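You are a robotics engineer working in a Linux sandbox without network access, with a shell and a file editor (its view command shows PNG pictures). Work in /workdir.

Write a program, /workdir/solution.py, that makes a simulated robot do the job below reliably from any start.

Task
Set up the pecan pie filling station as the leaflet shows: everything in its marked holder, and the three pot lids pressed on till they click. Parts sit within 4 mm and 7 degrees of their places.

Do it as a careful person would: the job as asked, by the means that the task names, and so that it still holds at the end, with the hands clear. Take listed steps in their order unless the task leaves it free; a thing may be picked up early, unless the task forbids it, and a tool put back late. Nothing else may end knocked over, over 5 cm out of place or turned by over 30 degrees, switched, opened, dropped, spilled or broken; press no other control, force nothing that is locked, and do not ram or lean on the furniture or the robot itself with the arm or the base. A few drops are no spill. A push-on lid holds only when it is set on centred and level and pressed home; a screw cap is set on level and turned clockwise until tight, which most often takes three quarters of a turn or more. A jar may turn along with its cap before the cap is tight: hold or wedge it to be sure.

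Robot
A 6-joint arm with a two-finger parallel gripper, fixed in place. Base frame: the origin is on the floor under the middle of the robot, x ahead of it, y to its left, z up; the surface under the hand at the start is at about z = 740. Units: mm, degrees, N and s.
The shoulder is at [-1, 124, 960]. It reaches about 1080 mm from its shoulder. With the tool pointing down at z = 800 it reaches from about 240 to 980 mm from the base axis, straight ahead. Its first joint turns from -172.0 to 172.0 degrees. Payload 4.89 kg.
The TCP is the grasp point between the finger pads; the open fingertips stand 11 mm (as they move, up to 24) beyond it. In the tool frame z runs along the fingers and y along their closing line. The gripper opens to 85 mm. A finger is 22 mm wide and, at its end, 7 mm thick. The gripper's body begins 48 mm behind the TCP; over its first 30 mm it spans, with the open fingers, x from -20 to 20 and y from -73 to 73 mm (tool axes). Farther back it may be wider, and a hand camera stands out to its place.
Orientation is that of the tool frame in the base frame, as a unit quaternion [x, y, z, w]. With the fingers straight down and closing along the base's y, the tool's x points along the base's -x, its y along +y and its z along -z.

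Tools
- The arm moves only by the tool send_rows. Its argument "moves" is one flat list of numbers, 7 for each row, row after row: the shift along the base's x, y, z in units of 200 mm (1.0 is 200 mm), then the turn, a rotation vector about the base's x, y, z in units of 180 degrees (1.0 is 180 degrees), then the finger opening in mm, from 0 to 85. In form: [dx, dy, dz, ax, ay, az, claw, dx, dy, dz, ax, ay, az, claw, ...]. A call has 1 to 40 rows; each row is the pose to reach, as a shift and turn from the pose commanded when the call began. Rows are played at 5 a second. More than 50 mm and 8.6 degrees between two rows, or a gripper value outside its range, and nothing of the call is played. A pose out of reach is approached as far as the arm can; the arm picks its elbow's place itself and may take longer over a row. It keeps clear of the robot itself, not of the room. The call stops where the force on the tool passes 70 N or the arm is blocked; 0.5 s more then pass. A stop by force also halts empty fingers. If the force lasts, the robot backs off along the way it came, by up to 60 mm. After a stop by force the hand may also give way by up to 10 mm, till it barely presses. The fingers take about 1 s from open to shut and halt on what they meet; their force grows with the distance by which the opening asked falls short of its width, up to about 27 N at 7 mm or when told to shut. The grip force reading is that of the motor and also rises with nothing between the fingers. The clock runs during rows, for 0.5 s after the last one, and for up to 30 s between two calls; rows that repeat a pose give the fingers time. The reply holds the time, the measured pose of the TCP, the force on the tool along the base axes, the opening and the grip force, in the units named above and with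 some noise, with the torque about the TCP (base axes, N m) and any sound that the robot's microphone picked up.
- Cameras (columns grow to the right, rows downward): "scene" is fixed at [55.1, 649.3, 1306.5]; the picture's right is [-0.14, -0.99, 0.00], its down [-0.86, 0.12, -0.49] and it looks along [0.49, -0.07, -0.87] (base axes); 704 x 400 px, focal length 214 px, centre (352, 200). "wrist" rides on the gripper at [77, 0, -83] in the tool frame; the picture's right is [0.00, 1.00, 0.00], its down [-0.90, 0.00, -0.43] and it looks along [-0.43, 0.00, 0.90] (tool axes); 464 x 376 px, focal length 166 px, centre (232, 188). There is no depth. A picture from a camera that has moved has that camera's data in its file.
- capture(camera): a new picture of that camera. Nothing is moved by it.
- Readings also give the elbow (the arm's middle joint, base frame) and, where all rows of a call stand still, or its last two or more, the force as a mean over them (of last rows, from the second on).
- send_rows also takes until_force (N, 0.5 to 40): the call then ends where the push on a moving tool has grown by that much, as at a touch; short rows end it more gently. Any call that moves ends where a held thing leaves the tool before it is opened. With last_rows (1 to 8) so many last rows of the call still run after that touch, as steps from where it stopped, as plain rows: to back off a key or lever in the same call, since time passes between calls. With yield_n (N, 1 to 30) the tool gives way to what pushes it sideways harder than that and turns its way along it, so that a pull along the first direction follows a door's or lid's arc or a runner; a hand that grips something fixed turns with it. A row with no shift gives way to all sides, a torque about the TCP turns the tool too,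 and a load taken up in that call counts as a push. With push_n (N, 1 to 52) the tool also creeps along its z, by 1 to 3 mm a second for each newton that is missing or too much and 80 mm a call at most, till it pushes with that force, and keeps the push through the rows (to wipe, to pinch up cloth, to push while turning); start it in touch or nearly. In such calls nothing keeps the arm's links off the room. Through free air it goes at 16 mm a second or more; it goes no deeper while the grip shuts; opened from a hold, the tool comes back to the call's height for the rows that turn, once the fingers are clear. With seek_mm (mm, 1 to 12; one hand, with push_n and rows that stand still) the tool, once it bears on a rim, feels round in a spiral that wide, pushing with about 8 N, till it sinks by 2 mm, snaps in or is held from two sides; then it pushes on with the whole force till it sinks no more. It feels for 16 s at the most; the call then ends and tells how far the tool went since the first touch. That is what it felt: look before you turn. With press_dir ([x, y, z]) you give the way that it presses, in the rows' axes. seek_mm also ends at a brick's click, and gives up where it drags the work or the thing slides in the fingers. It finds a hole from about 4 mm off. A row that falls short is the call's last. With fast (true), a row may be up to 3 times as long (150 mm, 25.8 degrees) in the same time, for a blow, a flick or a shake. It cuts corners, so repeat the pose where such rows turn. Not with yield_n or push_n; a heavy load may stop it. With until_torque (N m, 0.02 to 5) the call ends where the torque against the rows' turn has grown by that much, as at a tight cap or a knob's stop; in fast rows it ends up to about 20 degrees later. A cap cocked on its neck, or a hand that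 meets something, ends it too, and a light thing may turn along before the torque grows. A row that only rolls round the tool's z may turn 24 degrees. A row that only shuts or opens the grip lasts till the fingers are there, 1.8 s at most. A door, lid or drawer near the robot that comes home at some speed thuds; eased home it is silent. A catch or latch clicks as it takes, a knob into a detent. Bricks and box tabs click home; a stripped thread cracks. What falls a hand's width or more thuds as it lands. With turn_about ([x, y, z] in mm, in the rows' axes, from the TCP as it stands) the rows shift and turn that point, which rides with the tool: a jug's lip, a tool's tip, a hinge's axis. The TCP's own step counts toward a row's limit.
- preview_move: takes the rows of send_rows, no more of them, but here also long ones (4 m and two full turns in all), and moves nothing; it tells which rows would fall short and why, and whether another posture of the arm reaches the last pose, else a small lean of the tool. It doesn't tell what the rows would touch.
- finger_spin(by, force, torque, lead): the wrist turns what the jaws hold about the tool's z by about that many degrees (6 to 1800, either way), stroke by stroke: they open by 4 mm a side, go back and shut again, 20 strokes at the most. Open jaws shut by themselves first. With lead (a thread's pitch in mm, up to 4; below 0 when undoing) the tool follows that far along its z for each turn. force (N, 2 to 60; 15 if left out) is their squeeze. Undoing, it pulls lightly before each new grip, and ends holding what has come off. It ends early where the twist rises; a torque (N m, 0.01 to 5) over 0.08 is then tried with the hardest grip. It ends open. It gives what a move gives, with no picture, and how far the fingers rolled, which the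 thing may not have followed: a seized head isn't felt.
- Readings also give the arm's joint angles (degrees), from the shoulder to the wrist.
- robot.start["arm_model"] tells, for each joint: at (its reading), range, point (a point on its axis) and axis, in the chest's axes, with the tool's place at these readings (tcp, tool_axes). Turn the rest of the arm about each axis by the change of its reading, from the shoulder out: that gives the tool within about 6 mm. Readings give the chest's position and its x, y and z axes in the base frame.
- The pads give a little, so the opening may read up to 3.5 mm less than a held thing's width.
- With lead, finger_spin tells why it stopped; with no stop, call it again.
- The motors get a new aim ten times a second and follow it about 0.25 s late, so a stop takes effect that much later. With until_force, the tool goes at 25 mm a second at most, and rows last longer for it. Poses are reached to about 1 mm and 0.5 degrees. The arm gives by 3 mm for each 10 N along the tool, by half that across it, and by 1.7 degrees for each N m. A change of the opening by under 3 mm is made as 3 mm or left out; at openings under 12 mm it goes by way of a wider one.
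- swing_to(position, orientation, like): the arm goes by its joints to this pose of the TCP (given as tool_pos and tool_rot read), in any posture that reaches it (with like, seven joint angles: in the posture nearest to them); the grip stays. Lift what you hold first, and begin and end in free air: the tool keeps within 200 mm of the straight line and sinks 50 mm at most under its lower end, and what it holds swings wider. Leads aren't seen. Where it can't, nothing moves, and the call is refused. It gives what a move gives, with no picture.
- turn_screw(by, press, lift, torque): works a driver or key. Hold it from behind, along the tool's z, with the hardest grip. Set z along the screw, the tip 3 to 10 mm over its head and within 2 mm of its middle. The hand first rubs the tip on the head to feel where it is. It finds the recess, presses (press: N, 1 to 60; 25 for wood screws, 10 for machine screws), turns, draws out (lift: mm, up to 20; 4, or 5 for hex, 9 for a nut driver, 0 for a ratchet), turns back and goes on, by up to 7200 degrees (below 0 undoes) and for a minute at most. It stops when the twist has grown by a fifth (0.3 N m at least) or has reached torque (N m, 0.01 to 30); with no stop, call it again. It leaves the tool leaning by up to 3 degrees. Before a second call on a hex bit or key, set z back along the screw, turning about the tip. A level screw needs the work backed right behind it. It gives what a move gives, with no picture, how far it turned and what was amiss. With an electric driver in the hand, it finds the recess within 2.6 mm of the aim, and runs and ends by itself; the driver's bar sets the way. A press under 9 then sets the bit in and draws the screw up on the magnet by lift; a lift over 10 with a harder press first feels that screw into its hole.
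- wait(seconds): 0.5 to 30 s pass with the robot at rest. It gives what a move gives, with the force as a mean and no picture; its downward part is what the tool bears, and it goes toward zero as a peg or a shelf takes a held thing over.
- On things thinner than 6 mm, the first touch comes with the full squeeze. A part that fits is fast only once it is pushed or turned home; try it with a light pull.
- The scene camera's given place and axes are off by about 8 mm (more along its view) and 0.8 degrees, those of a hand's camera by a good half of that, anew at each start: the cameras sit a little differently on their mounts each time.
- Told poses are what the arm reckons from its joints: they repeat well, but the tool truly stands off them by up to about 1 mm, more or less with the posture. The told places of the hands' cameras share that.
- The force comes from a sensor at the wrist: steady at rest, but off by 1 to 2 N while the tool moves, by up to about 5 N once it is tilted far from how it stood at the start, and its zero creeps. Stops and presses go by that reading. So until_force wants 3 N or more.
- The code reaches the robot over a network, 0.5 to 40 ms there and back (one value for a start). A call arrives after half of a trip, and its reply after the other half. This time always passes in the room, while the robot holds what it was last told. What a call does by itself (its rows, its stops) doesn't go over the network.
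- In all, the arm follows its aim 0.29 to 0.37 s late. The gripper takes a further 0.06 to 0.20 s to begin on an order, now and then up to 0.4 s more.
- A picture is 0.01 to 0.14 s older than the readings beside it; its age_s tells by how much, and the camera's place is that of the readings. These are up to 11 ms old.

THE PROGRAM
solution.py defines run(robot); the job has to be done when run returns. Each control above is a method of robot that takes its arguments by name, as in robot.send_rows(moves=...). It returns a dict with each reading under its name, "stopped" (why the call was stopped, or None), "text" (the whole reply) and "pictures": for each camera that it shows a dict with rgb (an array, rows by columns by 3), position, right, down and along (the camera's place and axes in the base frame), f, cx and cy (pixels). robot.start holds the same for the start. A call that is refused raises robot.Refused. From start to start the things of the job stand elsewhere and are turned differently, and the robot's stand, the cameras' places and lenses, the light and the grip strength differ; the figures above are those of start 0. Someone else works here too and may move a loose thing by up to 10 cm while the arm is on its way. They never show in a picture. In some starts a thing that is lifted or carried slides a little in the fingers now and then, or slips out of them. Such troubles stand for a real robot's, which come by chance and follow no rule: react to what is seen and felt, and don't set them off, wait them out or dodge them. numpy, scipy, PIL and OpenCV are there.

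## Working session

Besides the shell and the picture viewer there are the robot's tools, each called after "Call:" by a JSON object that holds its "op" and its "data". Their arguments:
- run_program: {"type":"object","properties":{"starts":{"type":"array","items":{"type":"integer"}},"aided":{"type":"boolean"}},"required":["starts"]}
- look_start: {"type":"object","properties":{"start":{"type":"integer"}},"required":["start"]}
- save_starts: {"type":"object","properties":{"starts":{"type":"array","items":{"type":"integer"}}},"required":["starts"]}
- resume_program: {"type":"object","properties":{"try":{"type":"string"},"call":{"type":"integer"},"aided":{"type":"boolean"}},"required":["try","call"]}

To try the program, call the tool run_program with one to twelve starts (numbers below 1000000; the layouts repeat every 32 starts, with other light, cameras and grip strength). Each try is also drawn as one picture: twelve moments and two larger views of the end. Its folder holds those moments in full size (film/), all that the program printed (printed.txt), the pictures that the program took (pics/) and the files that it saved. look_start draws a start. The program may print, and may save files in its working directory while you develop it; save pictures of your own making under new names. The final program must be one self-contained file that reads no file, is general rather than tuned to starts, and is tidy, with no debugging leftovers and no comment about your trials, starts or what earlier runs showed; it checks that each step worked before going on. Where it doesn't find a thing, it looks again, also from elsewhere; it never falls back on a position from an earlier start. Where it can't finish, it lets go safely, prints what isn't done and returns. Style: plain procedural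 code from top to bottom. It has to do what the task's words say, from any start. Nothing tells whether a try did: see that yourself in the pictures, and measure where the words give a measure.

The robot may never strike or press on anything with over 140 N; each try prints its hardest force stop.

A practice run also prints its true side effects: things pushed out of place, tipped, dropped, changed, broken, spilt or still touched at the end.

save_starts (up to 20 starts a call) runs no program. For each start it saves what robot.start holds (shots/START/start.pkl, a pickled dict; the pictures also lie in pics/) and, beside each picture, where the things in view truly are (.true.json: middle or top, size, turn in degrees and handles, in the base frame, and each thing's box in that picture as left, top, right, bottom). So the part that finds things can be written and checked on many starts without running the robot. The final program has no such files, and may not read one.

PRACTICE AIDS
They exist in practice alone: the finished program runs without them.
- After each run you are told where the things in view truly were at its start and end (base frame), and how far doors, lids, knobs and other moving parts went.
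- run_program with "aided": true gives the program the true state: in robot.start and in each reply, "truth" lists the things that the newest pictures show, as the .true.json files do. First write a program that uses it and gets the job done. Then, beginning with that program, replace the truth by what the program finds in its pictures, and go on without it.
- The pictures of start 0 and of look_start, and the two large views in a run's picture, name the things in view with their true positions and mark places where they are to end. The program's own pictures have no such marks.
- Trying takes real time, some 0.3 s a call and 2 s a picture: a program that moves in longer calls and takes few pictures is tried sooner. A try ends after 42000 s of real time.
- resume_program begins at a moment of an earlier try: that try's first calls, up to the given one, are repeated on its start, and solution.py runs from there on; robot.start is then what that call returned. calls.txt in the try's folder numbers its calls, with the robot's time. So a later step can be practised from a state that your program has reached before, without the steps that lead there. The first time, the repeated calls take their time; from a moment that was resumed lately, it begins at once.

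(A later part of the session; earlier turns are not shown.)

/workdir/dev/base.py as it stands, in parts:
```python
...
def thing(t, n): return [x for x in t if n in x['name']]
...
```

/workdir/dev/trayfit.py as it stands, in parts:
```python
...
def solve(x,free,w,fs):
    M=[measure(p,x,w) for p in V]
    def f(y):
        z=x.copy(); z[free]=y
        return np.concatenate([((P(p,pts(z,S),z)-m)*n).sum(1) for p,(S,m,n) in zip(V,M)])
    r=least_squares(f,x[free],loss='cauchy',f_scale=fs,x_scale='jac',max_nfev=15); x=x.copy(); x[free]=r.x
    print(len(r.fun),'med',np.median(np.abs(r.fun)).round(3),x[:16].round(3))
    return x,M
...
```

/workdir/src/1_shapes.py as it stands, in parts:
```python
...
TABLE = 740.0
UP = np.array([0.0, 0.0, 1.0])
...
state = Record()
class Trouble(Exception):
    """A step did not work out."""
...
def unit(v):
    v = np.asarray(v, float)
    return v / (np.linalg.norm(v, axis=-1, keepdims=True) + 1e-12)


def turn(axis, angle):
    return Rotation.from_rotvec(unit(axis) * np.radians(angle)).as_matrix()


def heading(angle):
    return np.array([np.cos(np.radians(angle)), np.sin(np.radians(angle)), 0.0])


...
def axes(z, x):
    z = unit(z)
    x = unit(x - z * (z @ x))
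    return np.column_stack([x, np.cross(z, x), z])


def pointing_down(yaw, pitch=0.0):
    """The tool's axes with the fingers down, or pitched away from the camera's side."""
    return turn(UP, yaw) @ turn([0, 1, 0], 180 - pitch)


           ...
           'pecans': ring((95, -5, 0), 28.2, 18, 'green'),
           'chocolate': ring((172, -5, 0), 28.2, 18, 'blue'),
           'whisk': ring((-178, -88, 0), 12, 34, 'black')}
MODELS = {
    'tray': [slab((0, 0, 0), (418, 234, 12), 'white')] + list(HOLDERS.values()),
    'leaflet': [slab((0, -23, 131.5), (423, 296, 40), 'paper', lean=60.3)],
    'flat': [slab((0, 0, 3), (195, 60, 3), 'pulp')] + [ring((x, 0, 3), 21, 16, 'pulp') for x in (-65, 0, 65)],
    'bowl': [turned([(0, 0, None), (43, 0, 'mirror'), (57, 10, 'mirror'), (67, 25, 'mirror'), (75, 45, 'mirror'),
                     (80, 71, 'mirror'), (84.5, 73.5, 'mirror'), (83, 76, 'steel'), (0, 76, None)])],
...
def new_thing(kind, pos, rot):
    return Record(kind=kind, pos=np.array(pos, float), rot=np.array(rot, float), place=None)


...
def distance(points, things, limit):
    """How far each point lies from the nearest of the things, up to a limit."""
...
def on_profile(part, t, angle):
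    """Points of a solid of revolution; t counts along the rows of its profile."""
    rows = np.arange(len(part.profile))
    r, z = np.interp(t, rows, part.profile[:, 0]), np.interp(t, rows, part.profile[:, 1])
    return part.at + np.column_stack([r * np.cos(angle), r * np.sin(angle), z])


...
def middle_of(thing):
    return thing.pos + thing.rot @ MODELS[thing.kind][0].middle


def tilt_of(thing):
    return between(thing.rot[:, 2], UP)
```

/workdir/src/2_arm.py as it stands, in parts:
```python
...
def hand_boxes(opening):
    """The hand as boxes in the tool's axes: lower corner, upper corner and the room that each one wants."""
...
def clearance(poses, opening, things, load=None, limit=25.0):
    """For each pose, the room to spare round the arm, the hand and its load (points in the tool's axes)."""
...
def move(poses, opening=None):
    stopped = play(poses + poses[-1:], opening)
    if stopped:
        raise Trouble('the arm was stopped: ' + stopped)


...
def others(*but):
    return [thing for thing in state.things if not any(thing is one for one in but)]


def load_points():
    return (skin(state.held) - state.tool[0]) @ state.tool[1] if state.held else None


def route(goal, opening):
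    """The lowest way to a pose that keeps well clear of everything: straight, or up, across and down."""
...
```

View /workdir/view/a.png

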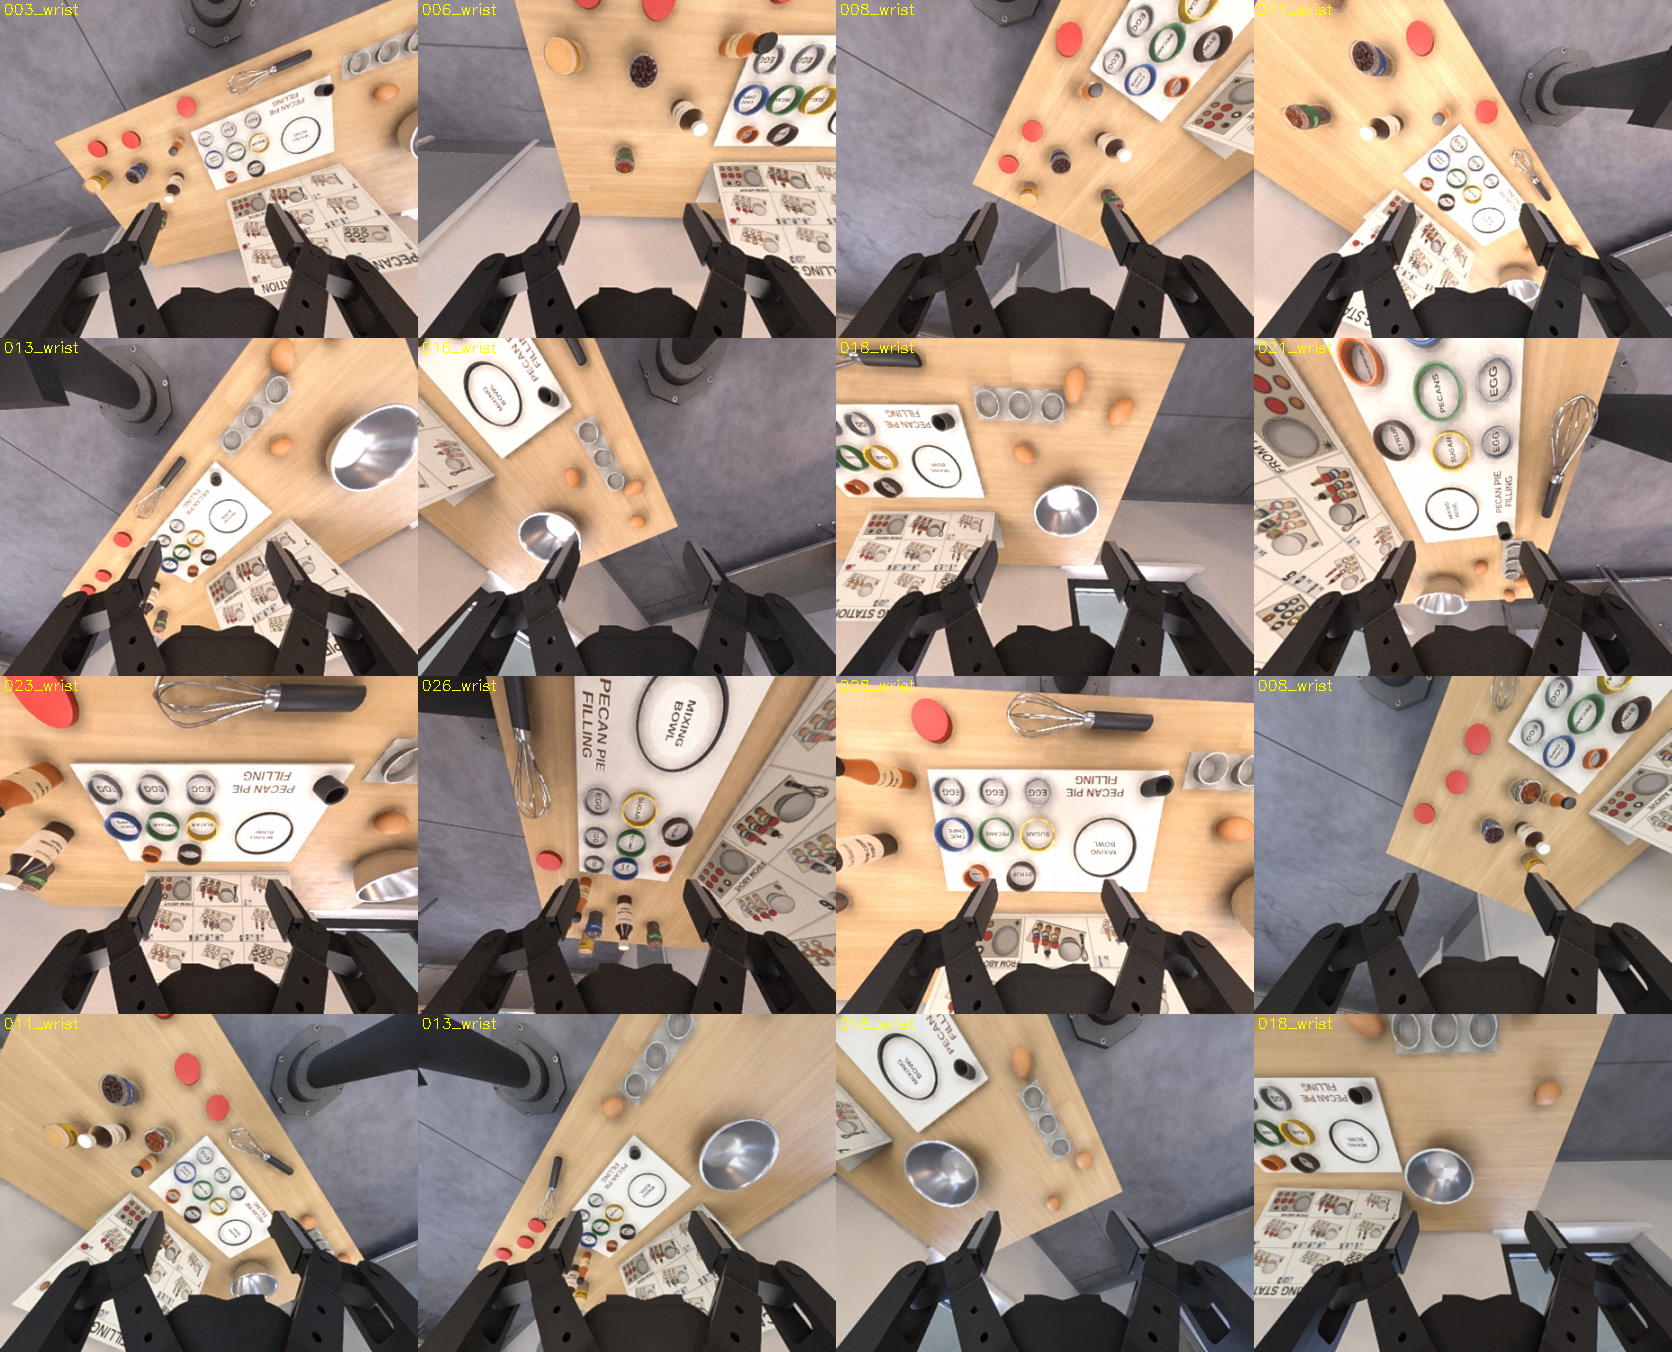

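```bash
cd /workdir && cat > src/3_camera.py <<'EOF'
# ---------------------------------------------------------------- the wrist camera

def take_view():
    picture = state.robot.capture(camera='wrist')['pictures']['wrist']
    return new_view(picture, state.tool, state.reply['opening'])


def new_view(picture, tool, opening):
    """A picture with its camera's data, its colours for finding edges, and its tints against the table's wood."""
    rgb = picture['rgb'].astype(np.float32)
    logs = np.log(cv2.GaussianBlur(rgb, (0, 0), 0.6) + 12)
    tints = np.dstack([logs.mean(2), logs[..., 0] - logs[..., 1], logs[..., 2] - logs[..., 1]])
    wood = (np.abs(tints - [5.1, 0.2, -0.33]) < [0.6, 0.13, 0.2]).all(2)
    if wood.mean() > 0.03:
        state.wood = np.median(tints[wood], axis=0)
    frame = np.column_stack([picture[name] for name in ('right', 'down', 'along')])
    return Record(lab=cv2.cvtColor(rgb / 255, cv2.COLOR_RGB2Lab) * np.float32([0.45, 1, 1]),
                  tints=(tints - state.wood).astype(np.float32), maps={}, tool=tool, opening=opening,
                  pos=np.array(picture['position'], float), rot=Rotation.from_matrix(frame).as_matrix(),
                  f=picture['f'], centre=np.array([picture['cx'], picture['cy']]) - 0.5)


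def camera(view):
    """Where the camera truly was: its told pose, corrected by the fitted mount."""
    return (view.pos + view.rot @ state.mount[:3],
            view.rot @ Rotation.from_rotvec(np.radians(state.mount[3:])).as_matrix())


def project(view, points):
    eye, rot = camera(view)
    seen = (points - eye) @ rot
    return seen[..., :2] / np.maximum(seen[..., 2:], 0.01) * view.f + view.centre


def pixels(image, places):
    """The image's values at these places, which may lie between pixels; nothing outside it."""
    places = np.clip(places, -9, 9999).astype(np.float32)
    return cv2.remap(image, places[..., 0], places[..., 1], cv2.INTER_LINEAR)


def behind_hand(view, points, margin):
    pos, rot = view.tool
    eye = (camera(view)[0] - pos) @ rot
    rays = (points - pos) @ rot - eye
    hidden = np.zeros(len(points), bool)
    for low, high, _ in hand_boxes(view.opening)[:-2]:
        a, b = (np.array(low) - margin - eye) / (rays + 1e-9), (np.array(high) + margin - eye) / (rays + 1e-9)
        hidden |= np.maximum(np.minimum(a, b).max(1), 0) < np.minimum(np.maximum(a, b).min(1), 1)
    return hidden


def in_sight(view, points, thing):
    """Which points of a thing the camera sees: in the picture, and behind neither the hand nor any thing."""
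    places = project(view, points)
    seen = (places > 4).all(1) & (places < 2 * view.centre - 4).all(1) & ~behind_hand(view, points, 1.5)
    steps = np.r_[np.arange(1.5, 40, 1.5), np.arange(40, 200, 6)]
    rays = camera(view)[0] - points[seen]
    along = points[seen, None] + np.minimum(steps, np.linalg.norm(rays, axis=1)[:, None])[..., None] * unit(rays)[:, None]
    rest = [one for one in others(thing) if one is not state.held or np.allclose(view.tool[0], state.tool[0])]
    seen[seen] = (distance(along, [thing], 1).min(1) > -0.7) & (distance(along[:, 3:], rest, 1).min(1) > 0)
    return seen


def viewpoints(target, reach, yaw, slope):
    """Poses that look at a point, the ones nearest to the wanted yaw and slope first."""
    options = []
    for swerve in range(-180, 180, 20):
        for steep in (25, 35, 45, 55, 65, 77, 88):
            for farther in (1.0, 1.25, 1.6):
                rot = pointing_down(yaw + swerve, 77 - steep)
                eye = target + reach * farther * (UP * np.sin(np.radians(steep))
                                                  - heading(yaw + swerve) * np.cos(np.radians(steep)))
                cost = abs(swerve) / 30 + abs(steep - slope) / 10 + 5 * (farther - 1)
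                options.append((cost, eye - rot @ [77, 0, -83], rot))
    return [option[1:] for option in sorted(options, key=lambda option: option[0])]


def look(target, reach, yaw, slope, lowest=TABLE + 60):
    """Takes a picture of a point from about that distance, direction and slope."""
    poses = [pose for pose in viewpoints(target, reach, yaw, slope) if lowest < pose[0][2] < 1160]
    for first in range(0, len(poses), 20):
        batch = poses[first:first + 20]
        for pose, gap in zip(batch, clearance(batch, 85, others(state.held), load_points())):
            poses_there = route(pose, 85) if gap > 20 else None
            if poses_there:
                move(poses_there, state.opening if state.held else 85)
                return take_view()
    raise Trouble('there is no place to look from')


# ---------------------------------------------------------------- fitting a model to the edges in pictures

def slab_outline(part, eye, step):
    points, tangents = [], []
    for across, along in ((0, 1), (1, 0)):
        for side in (-1, 1):
            middle = part.at + side * part.half[across] * part.rot[:, across]
            if side * unit(eye - middle) @ part.rot[:, across] < 0.1:
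                run = np.arange(5 - part.half[along], part.half[along] - 5, 2 * step)
                points.append(middle + run[:, None] * part.rot[:, along])
                tangents.append(np.tile(part.rot[:, along], (len(run), 1)))
    return points, tangents


def round_outline(part, eye, step):
    """Where the surface turns away from the eye, and where it changes colour."""
    eye = eye - part.at
    away, side = np.hypot(*eye[:2]) + 1e-6, np.arctan2(eye[1], eye[0])
    r, z = part.profile.T
    dr, dz = np.diff(r), np.diff(z)
    offset = r[:-1] * dz + dr * (eye[2] - z[:-1])
    points, tangents = [], []
    for i, colour in enumerate(part.colours):
        if colour == 'wire':
            continue
        if abs(offset[i]) < abs(dz[i]) * away:
            count = int(np.hypot(dr[i], dz[i]) / step) + 1
            for angle in side + np.array([-1, 1]) * np.arccos(offset[i] / dz[i] / away):
                points.append(on_profile(part, i + (np.arange(count) + 0.5) / count, np.full(count, angle)))
                tangents.append(np.tile(unit([dr[i] * np.cos(angle), dr[i] * np.sin(angle), dz[i]]), (count, 1)))
        if r[i] > 1:
            angles = np.arange(0, 2 * np.pi, step / r[i])
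            before, after = (dz[k] * away * np.cos(angles) > offset[k] for k in (i - 1, i))
            angles = side + angles[(before != after) | (before & (colour != part.colours[i - 1]))]
            points.append(on_profile(part, np.full(len(angles), i), angles))
            tangents.append(np.column_stack([-np.sin(angles), np.cos(angles), 0 * angles]))
    return points, tangents


def outline(thing, view):
    """The points where a thing should show an edge, the edges' normals in the picture, and their weights."""
    eye = (camera(view)[0] - thing.pos) @ thing.rot
    points, tangents = [np.zeros((0, 3))], [np.zeros((0, 3))]
    for part in MODELS[thing.kind]:
        step = 2 * np.linalg.norm(eye - part.middle) / view.f
        more = (slab_outline if part.profile is None else round_outline)(part, eye, step)
        points += more[0]
        tangents += more[1]
    points, tangents = np.vstack(points), np.vstack(tangents)
    weights = np.linalg.norm(np.cross(tangents, unit(points - eye)), axis=1)
    points, tangents = thing.pos + points @ thing.rot.T, tangents @ thing.rot.T
    keep = in_sight(view, points, thing) & (weights > 0.2)
    points, tangents = points[keep], tangents[keep]
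    normals = unit(project(view, points + 0.1 * tangents) - project(view, points)) @ [[0, 1], [-1, 0]]
    return points, normals, weights[keep]


def edge_offsets(view, places, normals, width):
    """How far along each normal the strongest edge lies, and whether there is one."""
    steps = np.arange(-width - 1, width + 1.01, 0.25)
    across = places[:, None] + steps[:, None] * normals[:, None]
    values = sum(pixels(view.lab, across + k * (normals @ [[0, 1], [-1, 0]])[:, None]) for k in (-1, 0, 1)) / 3
    strength = 4 * np.linalg.norm(gaussian_filter1d(values, 2.2, axis=1, order=1), axis=2)
    peaks = (strength[:, 4:-4] >= strength[:, 3:-5]) & (strength[:, 4:-4] > strength[:, 5:-3])
    merit = peaks * strength[:, 4:-4] * (1 - 0.5 * (steps[4:-4] / width) ** 2)
    rows, best = np.arange(len(places)), merit.argmax(1) + 4
    a, b, c = (strength[rows, best + k] for k in (-1, 0, 1))
    return steps[best] + np.clip((a - c) / (2 * (a - 2 * b + c) - 1e-9), -1, 1) / 4, merit.max(1) > 1.3


def fit(thing, views, freedom, widths=(4, 2.5, 1.5, 1.5), frame=np.eye(3), pivot=None, mount=(0, 0)):
    """Moves a thing, and if asked the camera's mount, till its outline lies on the edges in the views.

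    Freedom is how far it may be expected to shift along and turn about the frame's axes. Returns the share of the
    outline that found an edge, and the length of outline in sight."""
    spread = np.r_[freedom, np.repeat(mount, 3)].astype(float)
    gone = np.zeros(12)
    for width in widths:
        centre = middle_of(thing) if pivot is None else pivot
        slopes, offsets, weights, total = [np.zeros((0, 12))], [[]], [[]], 1e-6
        for view in views:
            points, normals, weight = outline(thing, view)
            if len(points) < 6:
                continue
            places = project(view, points)
            offset, found = edge_offsets(view, places, normals, width)
            eye, rot = camera(view)
            pull = np.column_stack([normals * view.f, -(normals * (places - view.centre)).sum(1)]) @ rot.T
            pull /= ((points - eye) @ rot)[:, 2:]
            slopes.append(np.hstack([pull @ frame, np.radians(np.cross(points - centre, pull)) @ frame,
                                     -pull @ view.rot, -np.radians(np.cross(points - eye, pull)) @ rot]))
            offsets.append(offset)
            weights.append(weight * found)
            total += weight.sum()
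        slopes, offsets, weights = np.vstack(slopes) * spread, np.concatenate(offsets), np.concatenate(weights)
        change = np.zeros(12)
        for scale in (width, width / 2, width / 3, width / 4, width / 4):
            trust = weights / (1 + ((offsets - slopes @ change) / scale) ** 2)
            change = np.linalg.solve(slopes.T @ (slopes * trust[:, None]) + np.eye(12), slopes.T @ (trust * offsets) - gone)
        gone += change
        share = weights[np.abs(offsets - slopes @ change) < 0.7].sum() / total
        change *= spread
        spin = Rotation.from_rotvec(frame @ np.radians(change[3:6])).as_matrix()
        thing.pos, thing.rot = centre + spin @ (thing.pos - centre) + frame @ change[:3], spin @ thing.rot
        state.mount = state.mount + change[6:]
    return share, total


EOF
cat > dev/off.py <<'EOF'
"""offline helpers"""
import glob, pickle, sys, os, json, time
os.environ['OMP_NUM_THREADS'] = '1'
exec(''.join(open(f).read() for f in sorted(glob.glob('/workdir/src/*.py'))))
np.set_printoptions(suppress=True, linewidth=200, precision=2)
NAMES = dict(tray='tray', leaflet='leaflet', flat='egg flat', bowl='bowl', egg='brown egg', syrup='syrup', bourbon='bourbon', sugar='sugar', pecans='pecan pot', chocolate='chocolate', lid='lid', whisk='whisk')
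def reset():
    state.hands, state.things, state.held, state.opening, state.mount, state.wood = {}, [], None, 85, np.zeros(6), np.array([5.1, .2, -.33])
def load(run, which=None):
    reset()
    L = pickle.load(open(f'{run}/log.pkl', 'rb')); files = [f for f in sorted(glob.glob(f'{run}/pics/*_wrist.png'))][1:]
    V = []
    for i, (l, f) in enumerate(zip(L, files)):
        if which is not None and i not in which: V.append(None); continue
        p = dict(l['picture'], rgb=cv2.imread(f)[..., ::-1].copy()); v = new_view(p, l['tool'], l['opening']); v.rgb = p['rgb']; v.log = l; v.file = f; V.append(v)
    return V
def truth0(run):
    s = int(run.rstrip('/').split('start')[1]) % 32
    T = json.load(open(f'/workdir/shots/{s}/pics/000_scene.true.json'))['things'] + json.load(open(f'/workdir/shots/{s}/pics/000_wrist.true.json'))['things']
    for l in pickle.load(open(f'{run}/log.pkl', 'rb'))[:7]: T += l['truth'] or []
    out = []
    for t in T:
        if not any(t['name'] == o['name'] and np.linalg.norm(np.subtract(t['centre'], o['centre'])) < 25 for o in out): out.append(t)
    return out
def restore(v):
    state.things = [new_thing(k, p, r) for k, p, r, *_ in v.log['things']]; state.mount = v.log['mount']; state.tool = v.tool; state.held = None
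    for t, l in zip(state.things, v.log['things']):
        t.place = l[3]
        if l[4]: state.held = t
def draw(v, things, s=2, crop=None):
    im = cv2.resize(v.rgb, None, fx=s, fy=s, interpolation=cv2.INTER_CUBIC)
    for t in things:
        for u in project(v, outline(t, v)[0]): cv2.circle(im, tuple(np.round((u + .5) * s - .5).astype(int)), 1, (0, 255, 255), -1)
    if crop is not None:
        c = (project(v, middle_of(things[0])) + .5) * s; im = cv2.warpAffine(im, np.array([[1, 0, round(crop / 2 - c[0])], [0, 1, round(crop / 2 - c[1])]], float), (crop, crop))
    return im
def sheet(ims, cols, name='a'):
    ims = list(ims) + [ims[0] * 0] * (-len(ims) % cols)
    cv2.imwrite(f'/workdir/view/{name}.png', np.vstack([np.hstack(ims[i:i + cols]) for i in range(0, len(ims), cols)])[..., ::-1])
EOF
cat > dev/gt.py <<'EOF'
exec(open('/workdir/dev/off.py').read())
for run in sys.argv[1:]:
    V = load(run); T = truth0(run); t0 = time.time()
    for k, n in NAMES.items():
        for t in T:
            if n in t['name']:
                th = new_thing(k, [*t['centre'][:2], TABLE + 11.7 * (k == 'tray')], turn(UP, t['yaw'])); th.t = t
                if k in ('egg', 'whisk'):
                    th.rot = turn(UP, t['yaw']) @ turn([0, 1, 0], t['tilt']); th.pos += t['centre'] - middle_of(th)
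                state.things.append(th)
    tray = state.things[0]
    r = fit(tray, V, [5, 5, .3, 0, 0, 2], (5, 4, 3, 2, 1.5, 1.5), mount=(6, 1)); s = f'{run} {len(V)} {time.time()-t0:.1f}s mount {state.mount} tray {r[0]:.2f} z {tray.pos[2]:.1f}\n  '
    for th in state.things:
        if th.kind == 'egg':
            best = []
            for az in range(0, 360, 45):
                e = new_thing('egg', th.pos, turn(UP, az) @ turn([0, 1, 0], th.t['tilt'])); e.pos += th.t['centre'] - middle_of(e)
                keep = state.things; state.things = others(th); best.append((fit(e, V, [4, 4, 2, 20, 20, 20], (3, 2, 2, 1.5, 1.5)), e)); state.things = keep
            r, e = max(best, key=lambda b: b[0][0]); th.pos, th.rot = e.pos, e.rot
        elif th.kind != 'tray': r = fit(th, V, [4, 4, 0, 0, 0, 3 * (th.kind in ('flat', 'leaflet', 'whisk'))])
        s += f"{th.kind} {r[0]:.2f} {(middle_of(th) - th.t['centre'])[:2].round(1)}" + (f" z{middle_of(th)[2]-th.t['centre'][2]:.1f} {tilt_of(th):.0f}/{th.t['tilt']}" if th.kind == 'egg' else '') + '; '
    print(s)
    pickle.dump((state.mount, [(t.kind, t.pos, t.rot) for t in state.things]), open(run + '/gt.pkl', 'wb'))
sheet([draw(V[i], state.things) for i in (1, 2, 6, -1)], 2)
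EOF
python3 dev/gt.py runs/011_start{0,3,6,5}
```

```text
runs/011_start0 11 1.3s mount [-1.91 -3.41 -5.45 -0.    0.07 -0.59] tray 0.89 z 751.0
  tray 0.89 [ 0.1 -0.7]; leaflet 0.99 [-2.2 -4.2]; flat 0.52 [ 0.6 -1.4]; bowl 0.66 [ 1.  -0.2]; egg 0.99 [ 0.2 -0.8] z-0.2 102/98; egg 1.00 [ 0.7 -0.9] z-0.2 105/104; egg 1.00 [ 0.5 -1. ] z0.9 80/82; syrup 0.90 [ 0.2 -1.1]; bourbon 0.91 [ 0.2 -0.7]; sugar 0.62 [ 0.9 -1.4]; pecans 0.73 [ 0.2 -0.5]; chocolate 0.58 [-0.1 -1. ]; lid 0.97 [-0.2 -0.4]; lid 1.00 [ 0.4 -0.8]; lid 1.00 [ 0.6 -1.4]; whisk 0.82 [ 0.3 -0.6]; 
runs/011_start3 11 1.3s mount [-1.98  5.52 -2.34 -0.01 -0.   -0.03] tray 0.84 z 751.3
  tray 0.84 [-0.4 -1.3]; leaflet 0.99 [-3.3 -5. ]; flat 0.51 [-1.  -0.4]; bowl 0.48 [-0.4 -2. ]; egg 0.99 [-0.7 -1.1] z0.4 107/98; egg 0.97 [-0.5 -1.3] z0.2 100/98; egg 0.87 [-0.7 -0.9] z0.2 88/89; syrup 0.81 [-0.3 -1.7]; bourbon 0.81 [-0.6 -0.9]; sugar 0.54 [-0.6 -2.8]; pecans 0.60 [-0.5 -0.8]; chocolate 0.43 [-0.8 -0.8]; lid 0.86 [-1.5 -1.5]; lid 0.89 [-0.9 -0.4]; lid 0.95 [-0.1 -1.3]; whisk 0.81 [-0.6 -1.5]; 
runs/011_start6 7 0.6s mount [-1.69 -0.35  2.96  0.23 -0.21 -0.01] tray 0.86 z 751.8
  tray 0.86 [-1.5 -0.4]; flat 0.52 [-1.3 -0.8]; bowl 0.60 [-0.3 -0.6]; egg 0.99 [-0.2 -1.2] z0.5 105/98; egg 0.98 [-1.4 -2. ] z-1.2 6/2; egg 1.00 [-0.9 -1.3] z0.1 104/98; syrup 0.88 [-1.  -0.4]; bourbon 0.82 [-0.7 -0.3]; sugar 0.59 [ 0.3 -0.6]; pecans 0.60 [-0.9  0.2]; chocolate 0.57 [-1.1 -1.1]; lid 1.00 [-1.6 -0.5]; lid 0.97 [-1.1 -0. ]; lid 0.99 [-1.2 -0.9]; whisk 0.84 [-0.2 -0.8]; 
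runs/011_start5 11 1.3s mount [-4.26 -4.6  -4.23  0.13 -0.12 -0.28] tray 0.88 z 751.3
  tray 0.88 [ 0.3 -0.3]; leaflet 0.98 [-2.1 -2.9]; flat 0.51 [ 0.4 -0.8]; bowl 0.55 [ 0.7 -1.6]; egg 1.00 [ 1.3 -0.3] z-0.2 107/104; egg 0.99 [ 0.6 -0. ] z-0.0 90/95; egg 0.99 [ 1.2 -0.3] z0.6 91/89; syrup 0.89 [ 1.2 -0.2]; bourbon 0.82 [ 0.9 -0.1]; sugar 0.59 [ 2.  -1.8]; pecans 0.55 [ 0.4 -0.3]; chocolate 0.63 [ 1.  -1.1]; lid 0.98 [ 0.8 -0.3]; lid 1.00 [1.1 0.1]; lid 0.96 [ 1.  -0.7]; whisk 0.82 [ 1.  -0.7]; 
```

View /workdir/view/a.png

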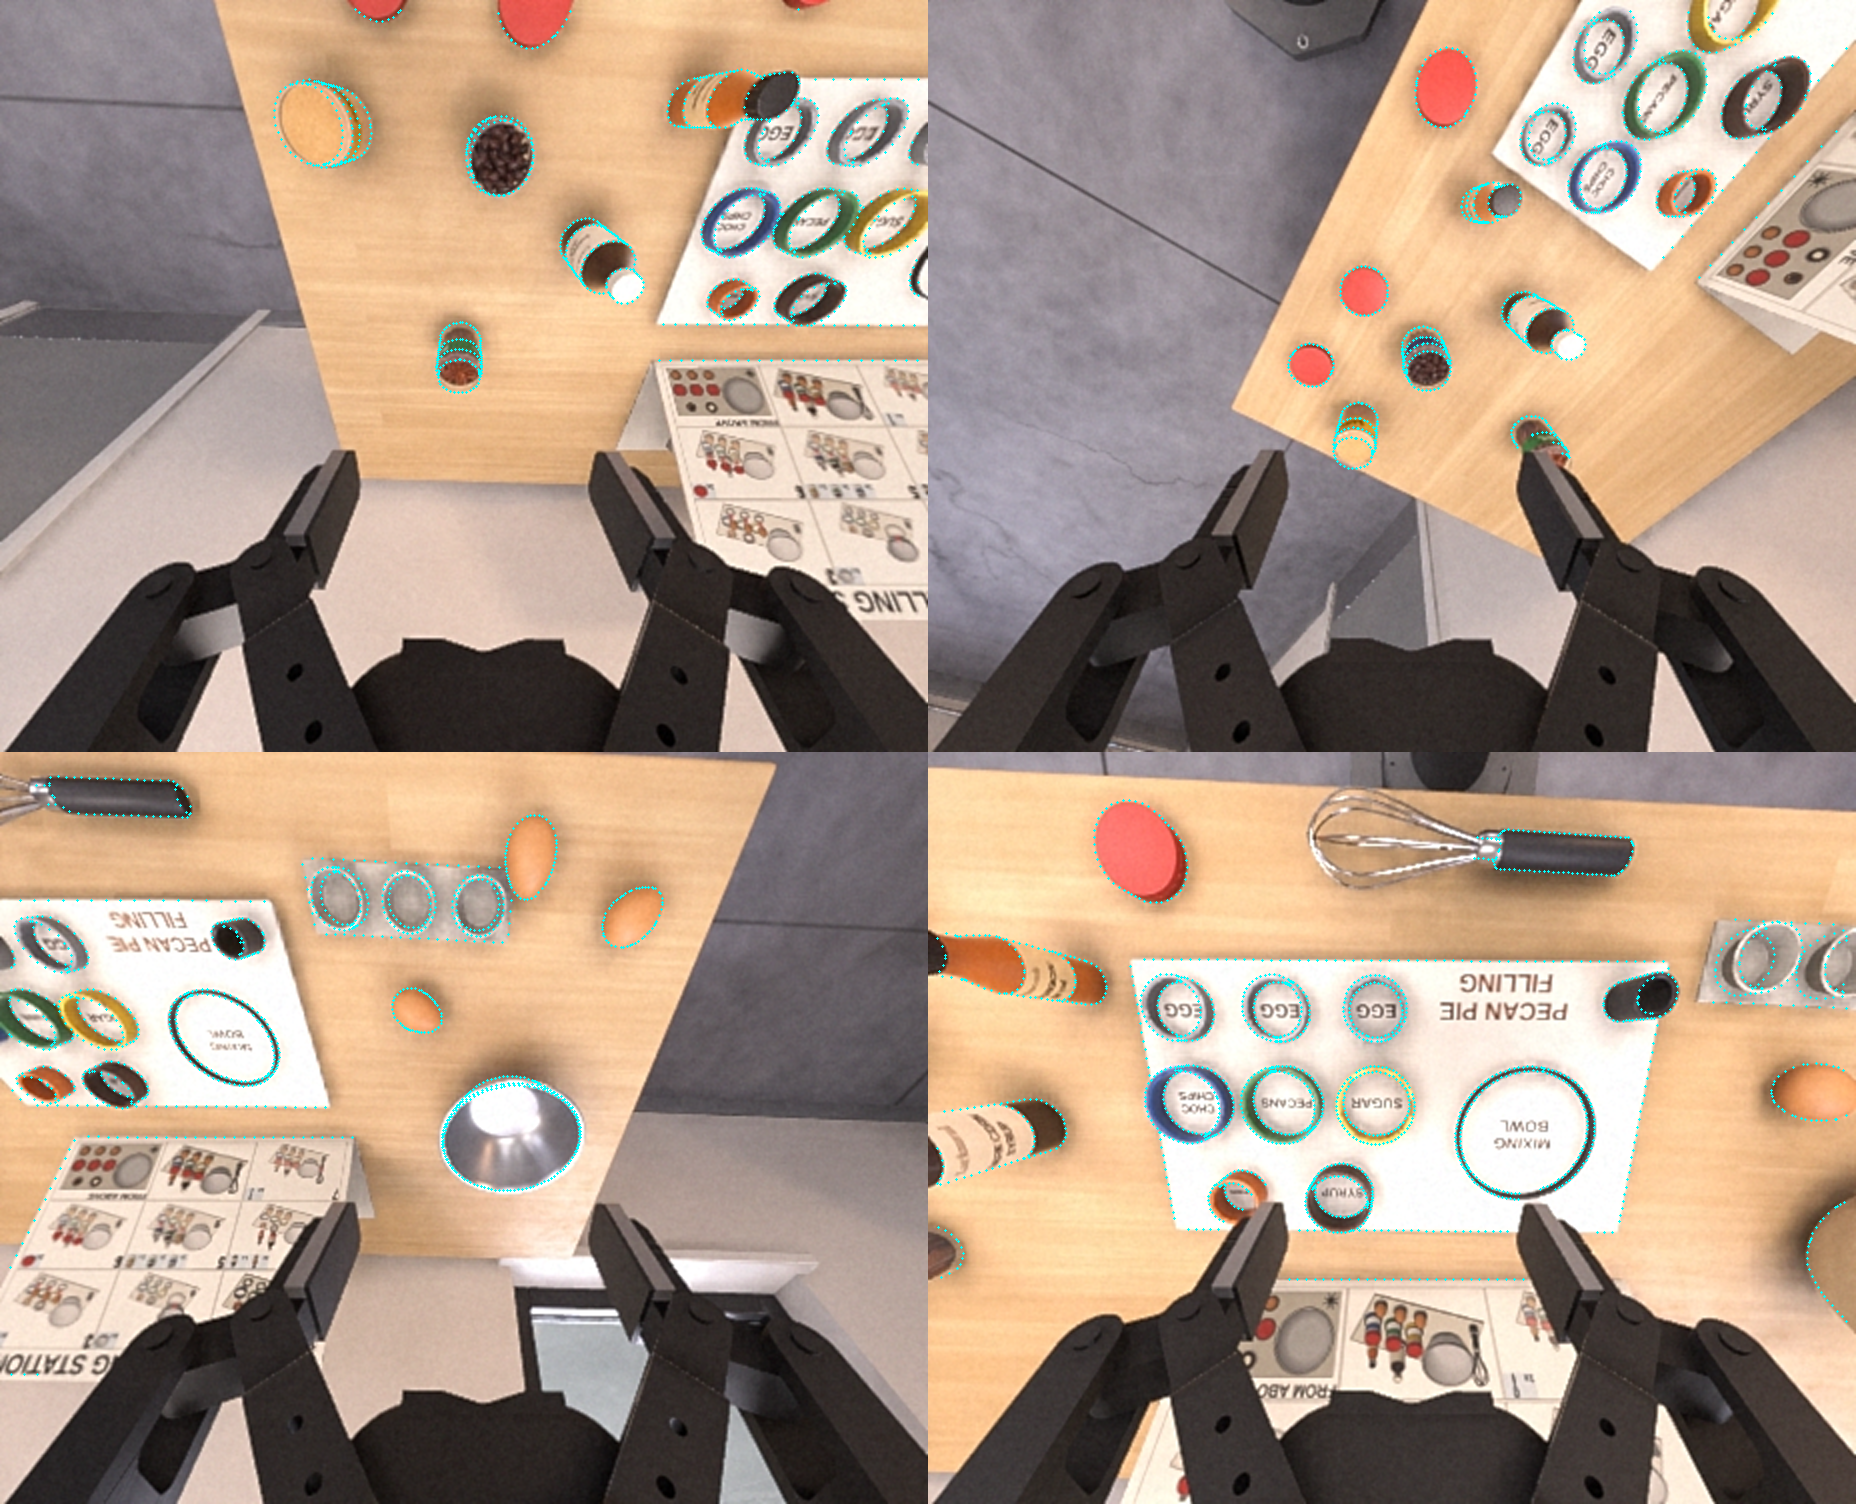

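```bash
cd /workdir && python3 dev/gt.py runs/011_start{1,2,4,7,8,9,10,11} | grep mount; cat > dev/col.py <<'EOF'
exec(open('/workdir/dev/off.py').read())
def patches(kind):
    out = []
    for part in MODELS[kind]:
        if part.profile is None:
            g = np.stack(np.meshgrid(np.linspace(-.93, .93, 8), np.linspace(-.9, .9, 6), [0]), -1).reshape(-1, 3)
            out.append((part.colour, part.at + (g * part.half) @ part.rot.T, np.tile(part.rot[:, 2], (len(g), 1)))); continue
        d = np.diff(part.profile, axis=0)
        for i, c in enumerate(part.colours):
            if c and (np.hypot(*d[i]) > 5 or kind == 'egg'):
                a = np.tile(np.arange(12) * np.pi / 6, 2); n = unit(d[i])
                out.append((c, on_profile(part, i + np.repeat([.3, .7], 12), a), np.c_[n[1] * np.cos(a), n[1] * np.sin(a), -n[0] + 0 * a]))
    return out
S = {}
for run in sorted(glob.glob('runs/*/gt.pkl')):
    run = os.path.dirname(run); V = load(run); state.mount, G = pickle.load(open(run + '/gt.pkl', 'rb')); state.things = [new_thing(*g) for g in G]
    for v in V:
        for t in state.things:
            for c, P, N in patches(t.kind):
                P = t.pos + P @ t.rot.T; ok = ((N @ t.rot.T * unit(camera(v)[0] - P)).sum(1) > .35) & in_sight(v, P, t)
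                if ok.any(): S.setdefault((c, t.kind), []).append(pixels(v.tints, project(v, P[ok])[None])[0])
        tr = state.things[0]; P = np.random.uniform([-500, -200, -11], [500, 200, -11], (300, 3)) @ tr.rot.T + tr.pos; ok = in_sight(v, P, new_thing('lid', [0, 0, 0], np.eye(3)))
        if ok.any(): S.setdefault(('wood', ''), []).append(pixels(v.tints, project(v, P[ok])[None])[0])
S = {k: np.vstack(x) for k, x in S.items()}; pickle.dump(S, open('dev/col.pkl', 'wb'))
for k, x in sorted(S.items()): print(f'{k[0]:10}{k[1]:10}{len(x):6}', *[np.percentile(x[:, i], [10, 50, 90]) for i in range(3)])
EOF
python3 dev/col.py
```

```text
runs/011_start1 7 0.6s mount [  0.73  -2.12 -10.12   0.39  -0.09  -0.28] tray 0.77 z 751.7
runs/011_start2 11 1.3s mount [-4.54  2.08  3.06 -0.21 -0.16  0.36] tray 0.90 z 751.1
runs/011_start4 7 0.6s mount [-4.   -3.2  -1.25  0.43 -0.32 -0.09] tray 0.85 z 751.8
runs/011_start7 7 0.6s mount [-1.92  1.34 -1.64  0.53  0.22 -0.01] tray 0.89 z 751.6
runs/011_start8 7 0.6s mount [-5.24  6.   -4.18  0.18  0.16  0.11] tray 0.89 z 751.8
runs/011_start9 11 1.2s mount [-0.87 -0.49 -3.3  -0.29 -0.45 -0.29] tray 0.87 z 751.6
runs/011_start10 7 0.6s mount [ 0.67 -3.14  7.92 -0.34 -0.12  0.48] tray 0.89 z 751.9
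runs/011_start11 7 0.6s mount [-6.61  1.15 -1.47  0.06 -0.14  0.1 ] tray 0.86 z 751.6
amber     bourbon      942 [-0.77 -0.56 -0.32] [0.2  0.33 0.41] [-0.47 -0.32 -0.15]
black     bourbon     1331 [-1.11 -0.67 -0.24] [-0.15 -0.12  0.04] [0.07 0.23 0.26]
black     tray        1703 [-1.52 -0.76 -0.2 ] [-0.15 -0.12 -0.06] [0.16 0.21 0.27]
black     whisk        520 [-1.04 -0.83 -0.56] [-0.15 -0.1  -0.02] [0.11 0.24 0.3 ]
blue      chocolate    291 [-0.86 -0.69 -0.41] [-0.44 -0.31 -0.17] [0.43 0.57 0.66]
blue      tray         864 [-0.92 -0.75 -0.5 ] [-0.39 -0.28 -0.2 ] [0.4  0.53 0.66]
brown     tray        1272 [-1.22 -1.01 -0.79] [-0.05 -0.    0.05] [0.1  0.15 0.18]
cap       syrup       1282 [0.04 0.32 0.43] [-0.21 -0.16 -0.09] [0.15 0.22 0.27]
chocolate chocolate   1281 [-1.17 -0.91 -0.08] [-0.02  0.07  0.15] [0.07 0.19 0.24]
clear     chocolate   1262 [-0.74 -0.42 -0.15] [-0.11 -0.05 -0.01] [0.1  0.21 0.28]
clear     pecans      1135 [-0.69 -0.38 -0.12] [-0.06  0.01  0.09] [0.05 0.13 0.2 ]
clear     sugar        933 [-0.44 -0.01  0.11] [-0.02  0.02  0.09] [-0.06  0.    0.06]
cream     bourbon      216 [-0.31 -0.15  0.03] [-0.02  0.02  0.05] [-0.1  -0.05 -0.  ]
cream     syrup        304 [-0.23  0.05  0.19] [-0.11 -0.05 -0.01] [0.05 0.1  0.19]
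green     pecans       253 [-0.89 -0.64 -0.37] [-0.55 -0.35 -0.21] [-0.24 -0.1   0.03]
green     tray        1054 [-0.99 -0.81 -0.56] [-0.52 -0.4  -0.27] [-0.12 -0.03  0.06]
grey      tray        2059 [-0.75 -0.49 -0.25] [-0.19 -0.15 -0.12] [0.2  0.25 0.3 ]
mirror    bowl         304 [-0.38 -0.26 -0.11] [-0.05  0.    0.03] [-0.02  0.05  0.13]
orange    tray        1208 [-0.96 -0.69 -0.47] [0.22 0.34 0.42] [-0.28 -0.14 -0.01]
paper     leaflet      890 [-0.37  0.1   0.24] [-0.15 -0.13 -0.09] [0.14 0.19 0.23]
pecans    pecans      1149 [-0.9  -0.69 -0.03] [0.01 0.3  0.39] [-0.11 -0.    0.09]
pulp      flat        2225 [-0.32 -0.09  0.14] [-0.15 -0.12 -0.1 ] [0.16 0.19 0.21]
red       lid         3743 [-0.52 -0.31 -0.13] [0.43 0.65 0.73] [0.06 0.18 0.21]
shell     egg        15030 [-0.4  -0.12  0.08] [0.08 0.14 0.19] [-0.17 -0.11 -0.03]
steel     bowl         950 [-0.4  -0.09  0.34] [-0.2  -0.17 -0.13] [0.24 0.28 0.33]
steel     whisk        505 [-0.26 -0.04  0.21] [-0.18 -0.15 -0.11] [0.21 0.25 0.28]
sugar     sugar       1038 [-0.06  0.01  0.06] [0.   0.05 0.08] [-0.15 -0.12 -0.06]
syrup     syrup       1967 [-1.17 -0.93 -0.36] [-0.03  0.07  0.15] [-0.07  0.04  0.18]
white     tray        3124 [0.05 0.29 0.41] [-0.2  -0.15 -0.13] [0.18 0.22 0.26]
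wire      whisk       1628 [-0.33 -0.13  0.07] [-0.1  -0.03 -0.  ] [0.02 0.09 0.2 ]
wood                 11047 [-0.17  0.    0.12] [-0.05 -0.    0.02] [-0.03  0.    0.08]
yellow    sugar        163 [-0.82 -0.5  -0.26] [0.04 0.1  0.16] [-0.99 -0.75 -0.45]
yellow    tray         993 [-0.66 -0.46 -0.26] [-0.03  0.02  0.09] [-0.68 -0.42 -0.2 ]
```

```bash
cd /workdir && cat >> dev/off.py <<'EOF'
def load_old(run):
    reset(); V = []
    for tag, r in pickle.load(open(run + '/log.pkl', 'rb')):
        p = r['pictures'].get('wrist')
        if p is None: continue
        v = new_view(p, (np.array(r['tool_pos']), Rotation.from_quat(r['tool_rot']).as_matrix()), r['opening']); v.rgb = p['rgb']; v.tag = tag; v.truth = r['truth']; V.append(v)
    state.mount = np.load('/workdir/dev/tray2.npy')[:6]
    return V
def nearest(V, t, n):
    s = [(np.linalg.norm(camera(v)[0] - middle_of(t)), i) for i, v in enumerate(V) if (np.abs(project(v, middle_of(t)) - [232, 130]) < [190, 100]).all()]
    return [V[i] for _, i in sorted(s)[:n]]
EOF
cat > dev/z.py <<'EOF'
exec(open('/workdir/dev/off.py').read())
V = load_old('runs/006_start20'); T = json.load(open('shots/20/pics/000_scene.true.json'))['things']; ims = []
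for k in ('sugar', 'pecans', 'chocolate', 'flat'):
    t = [t for t in T if NAMES[k] in t['name']][0]; th = new_thing(k, [t['centre'][0], t['centre'][1] + 1, TABLE], turn(UP, t['yaw'])); state.things = [th]; state.tool = V[0].tool
    W = nearest(V, th, 5); print(k, fit(th, W, [3, 3, 0, 0, 0, 0]), th.pos - t['centre'])
    for v in W: ims.append(draw(v, [th], 3 if k != 'flat' else 2, 340))
sheet(ims, 5)
EOF
python3 dev/z.py
```

```text
sugar (np.float64(0.550470836465349), np.float64(905.6935511093119)) [ -0.33   1.05 -42.  ]
pecans (np.float64(0.5775252186873762), np.float64(783.1985170131479)) [ -0.44   0.26 -42.  ]
chocolate (np.float64(0.6265251036491633), np.float64(767.2378612194941)) [ -0.43   0.15 -42.  ]
flat (np.float64(0.40376801001479373), np.float64(1486.2200440894464)) [-0.5   0.11 -9.  ]
```

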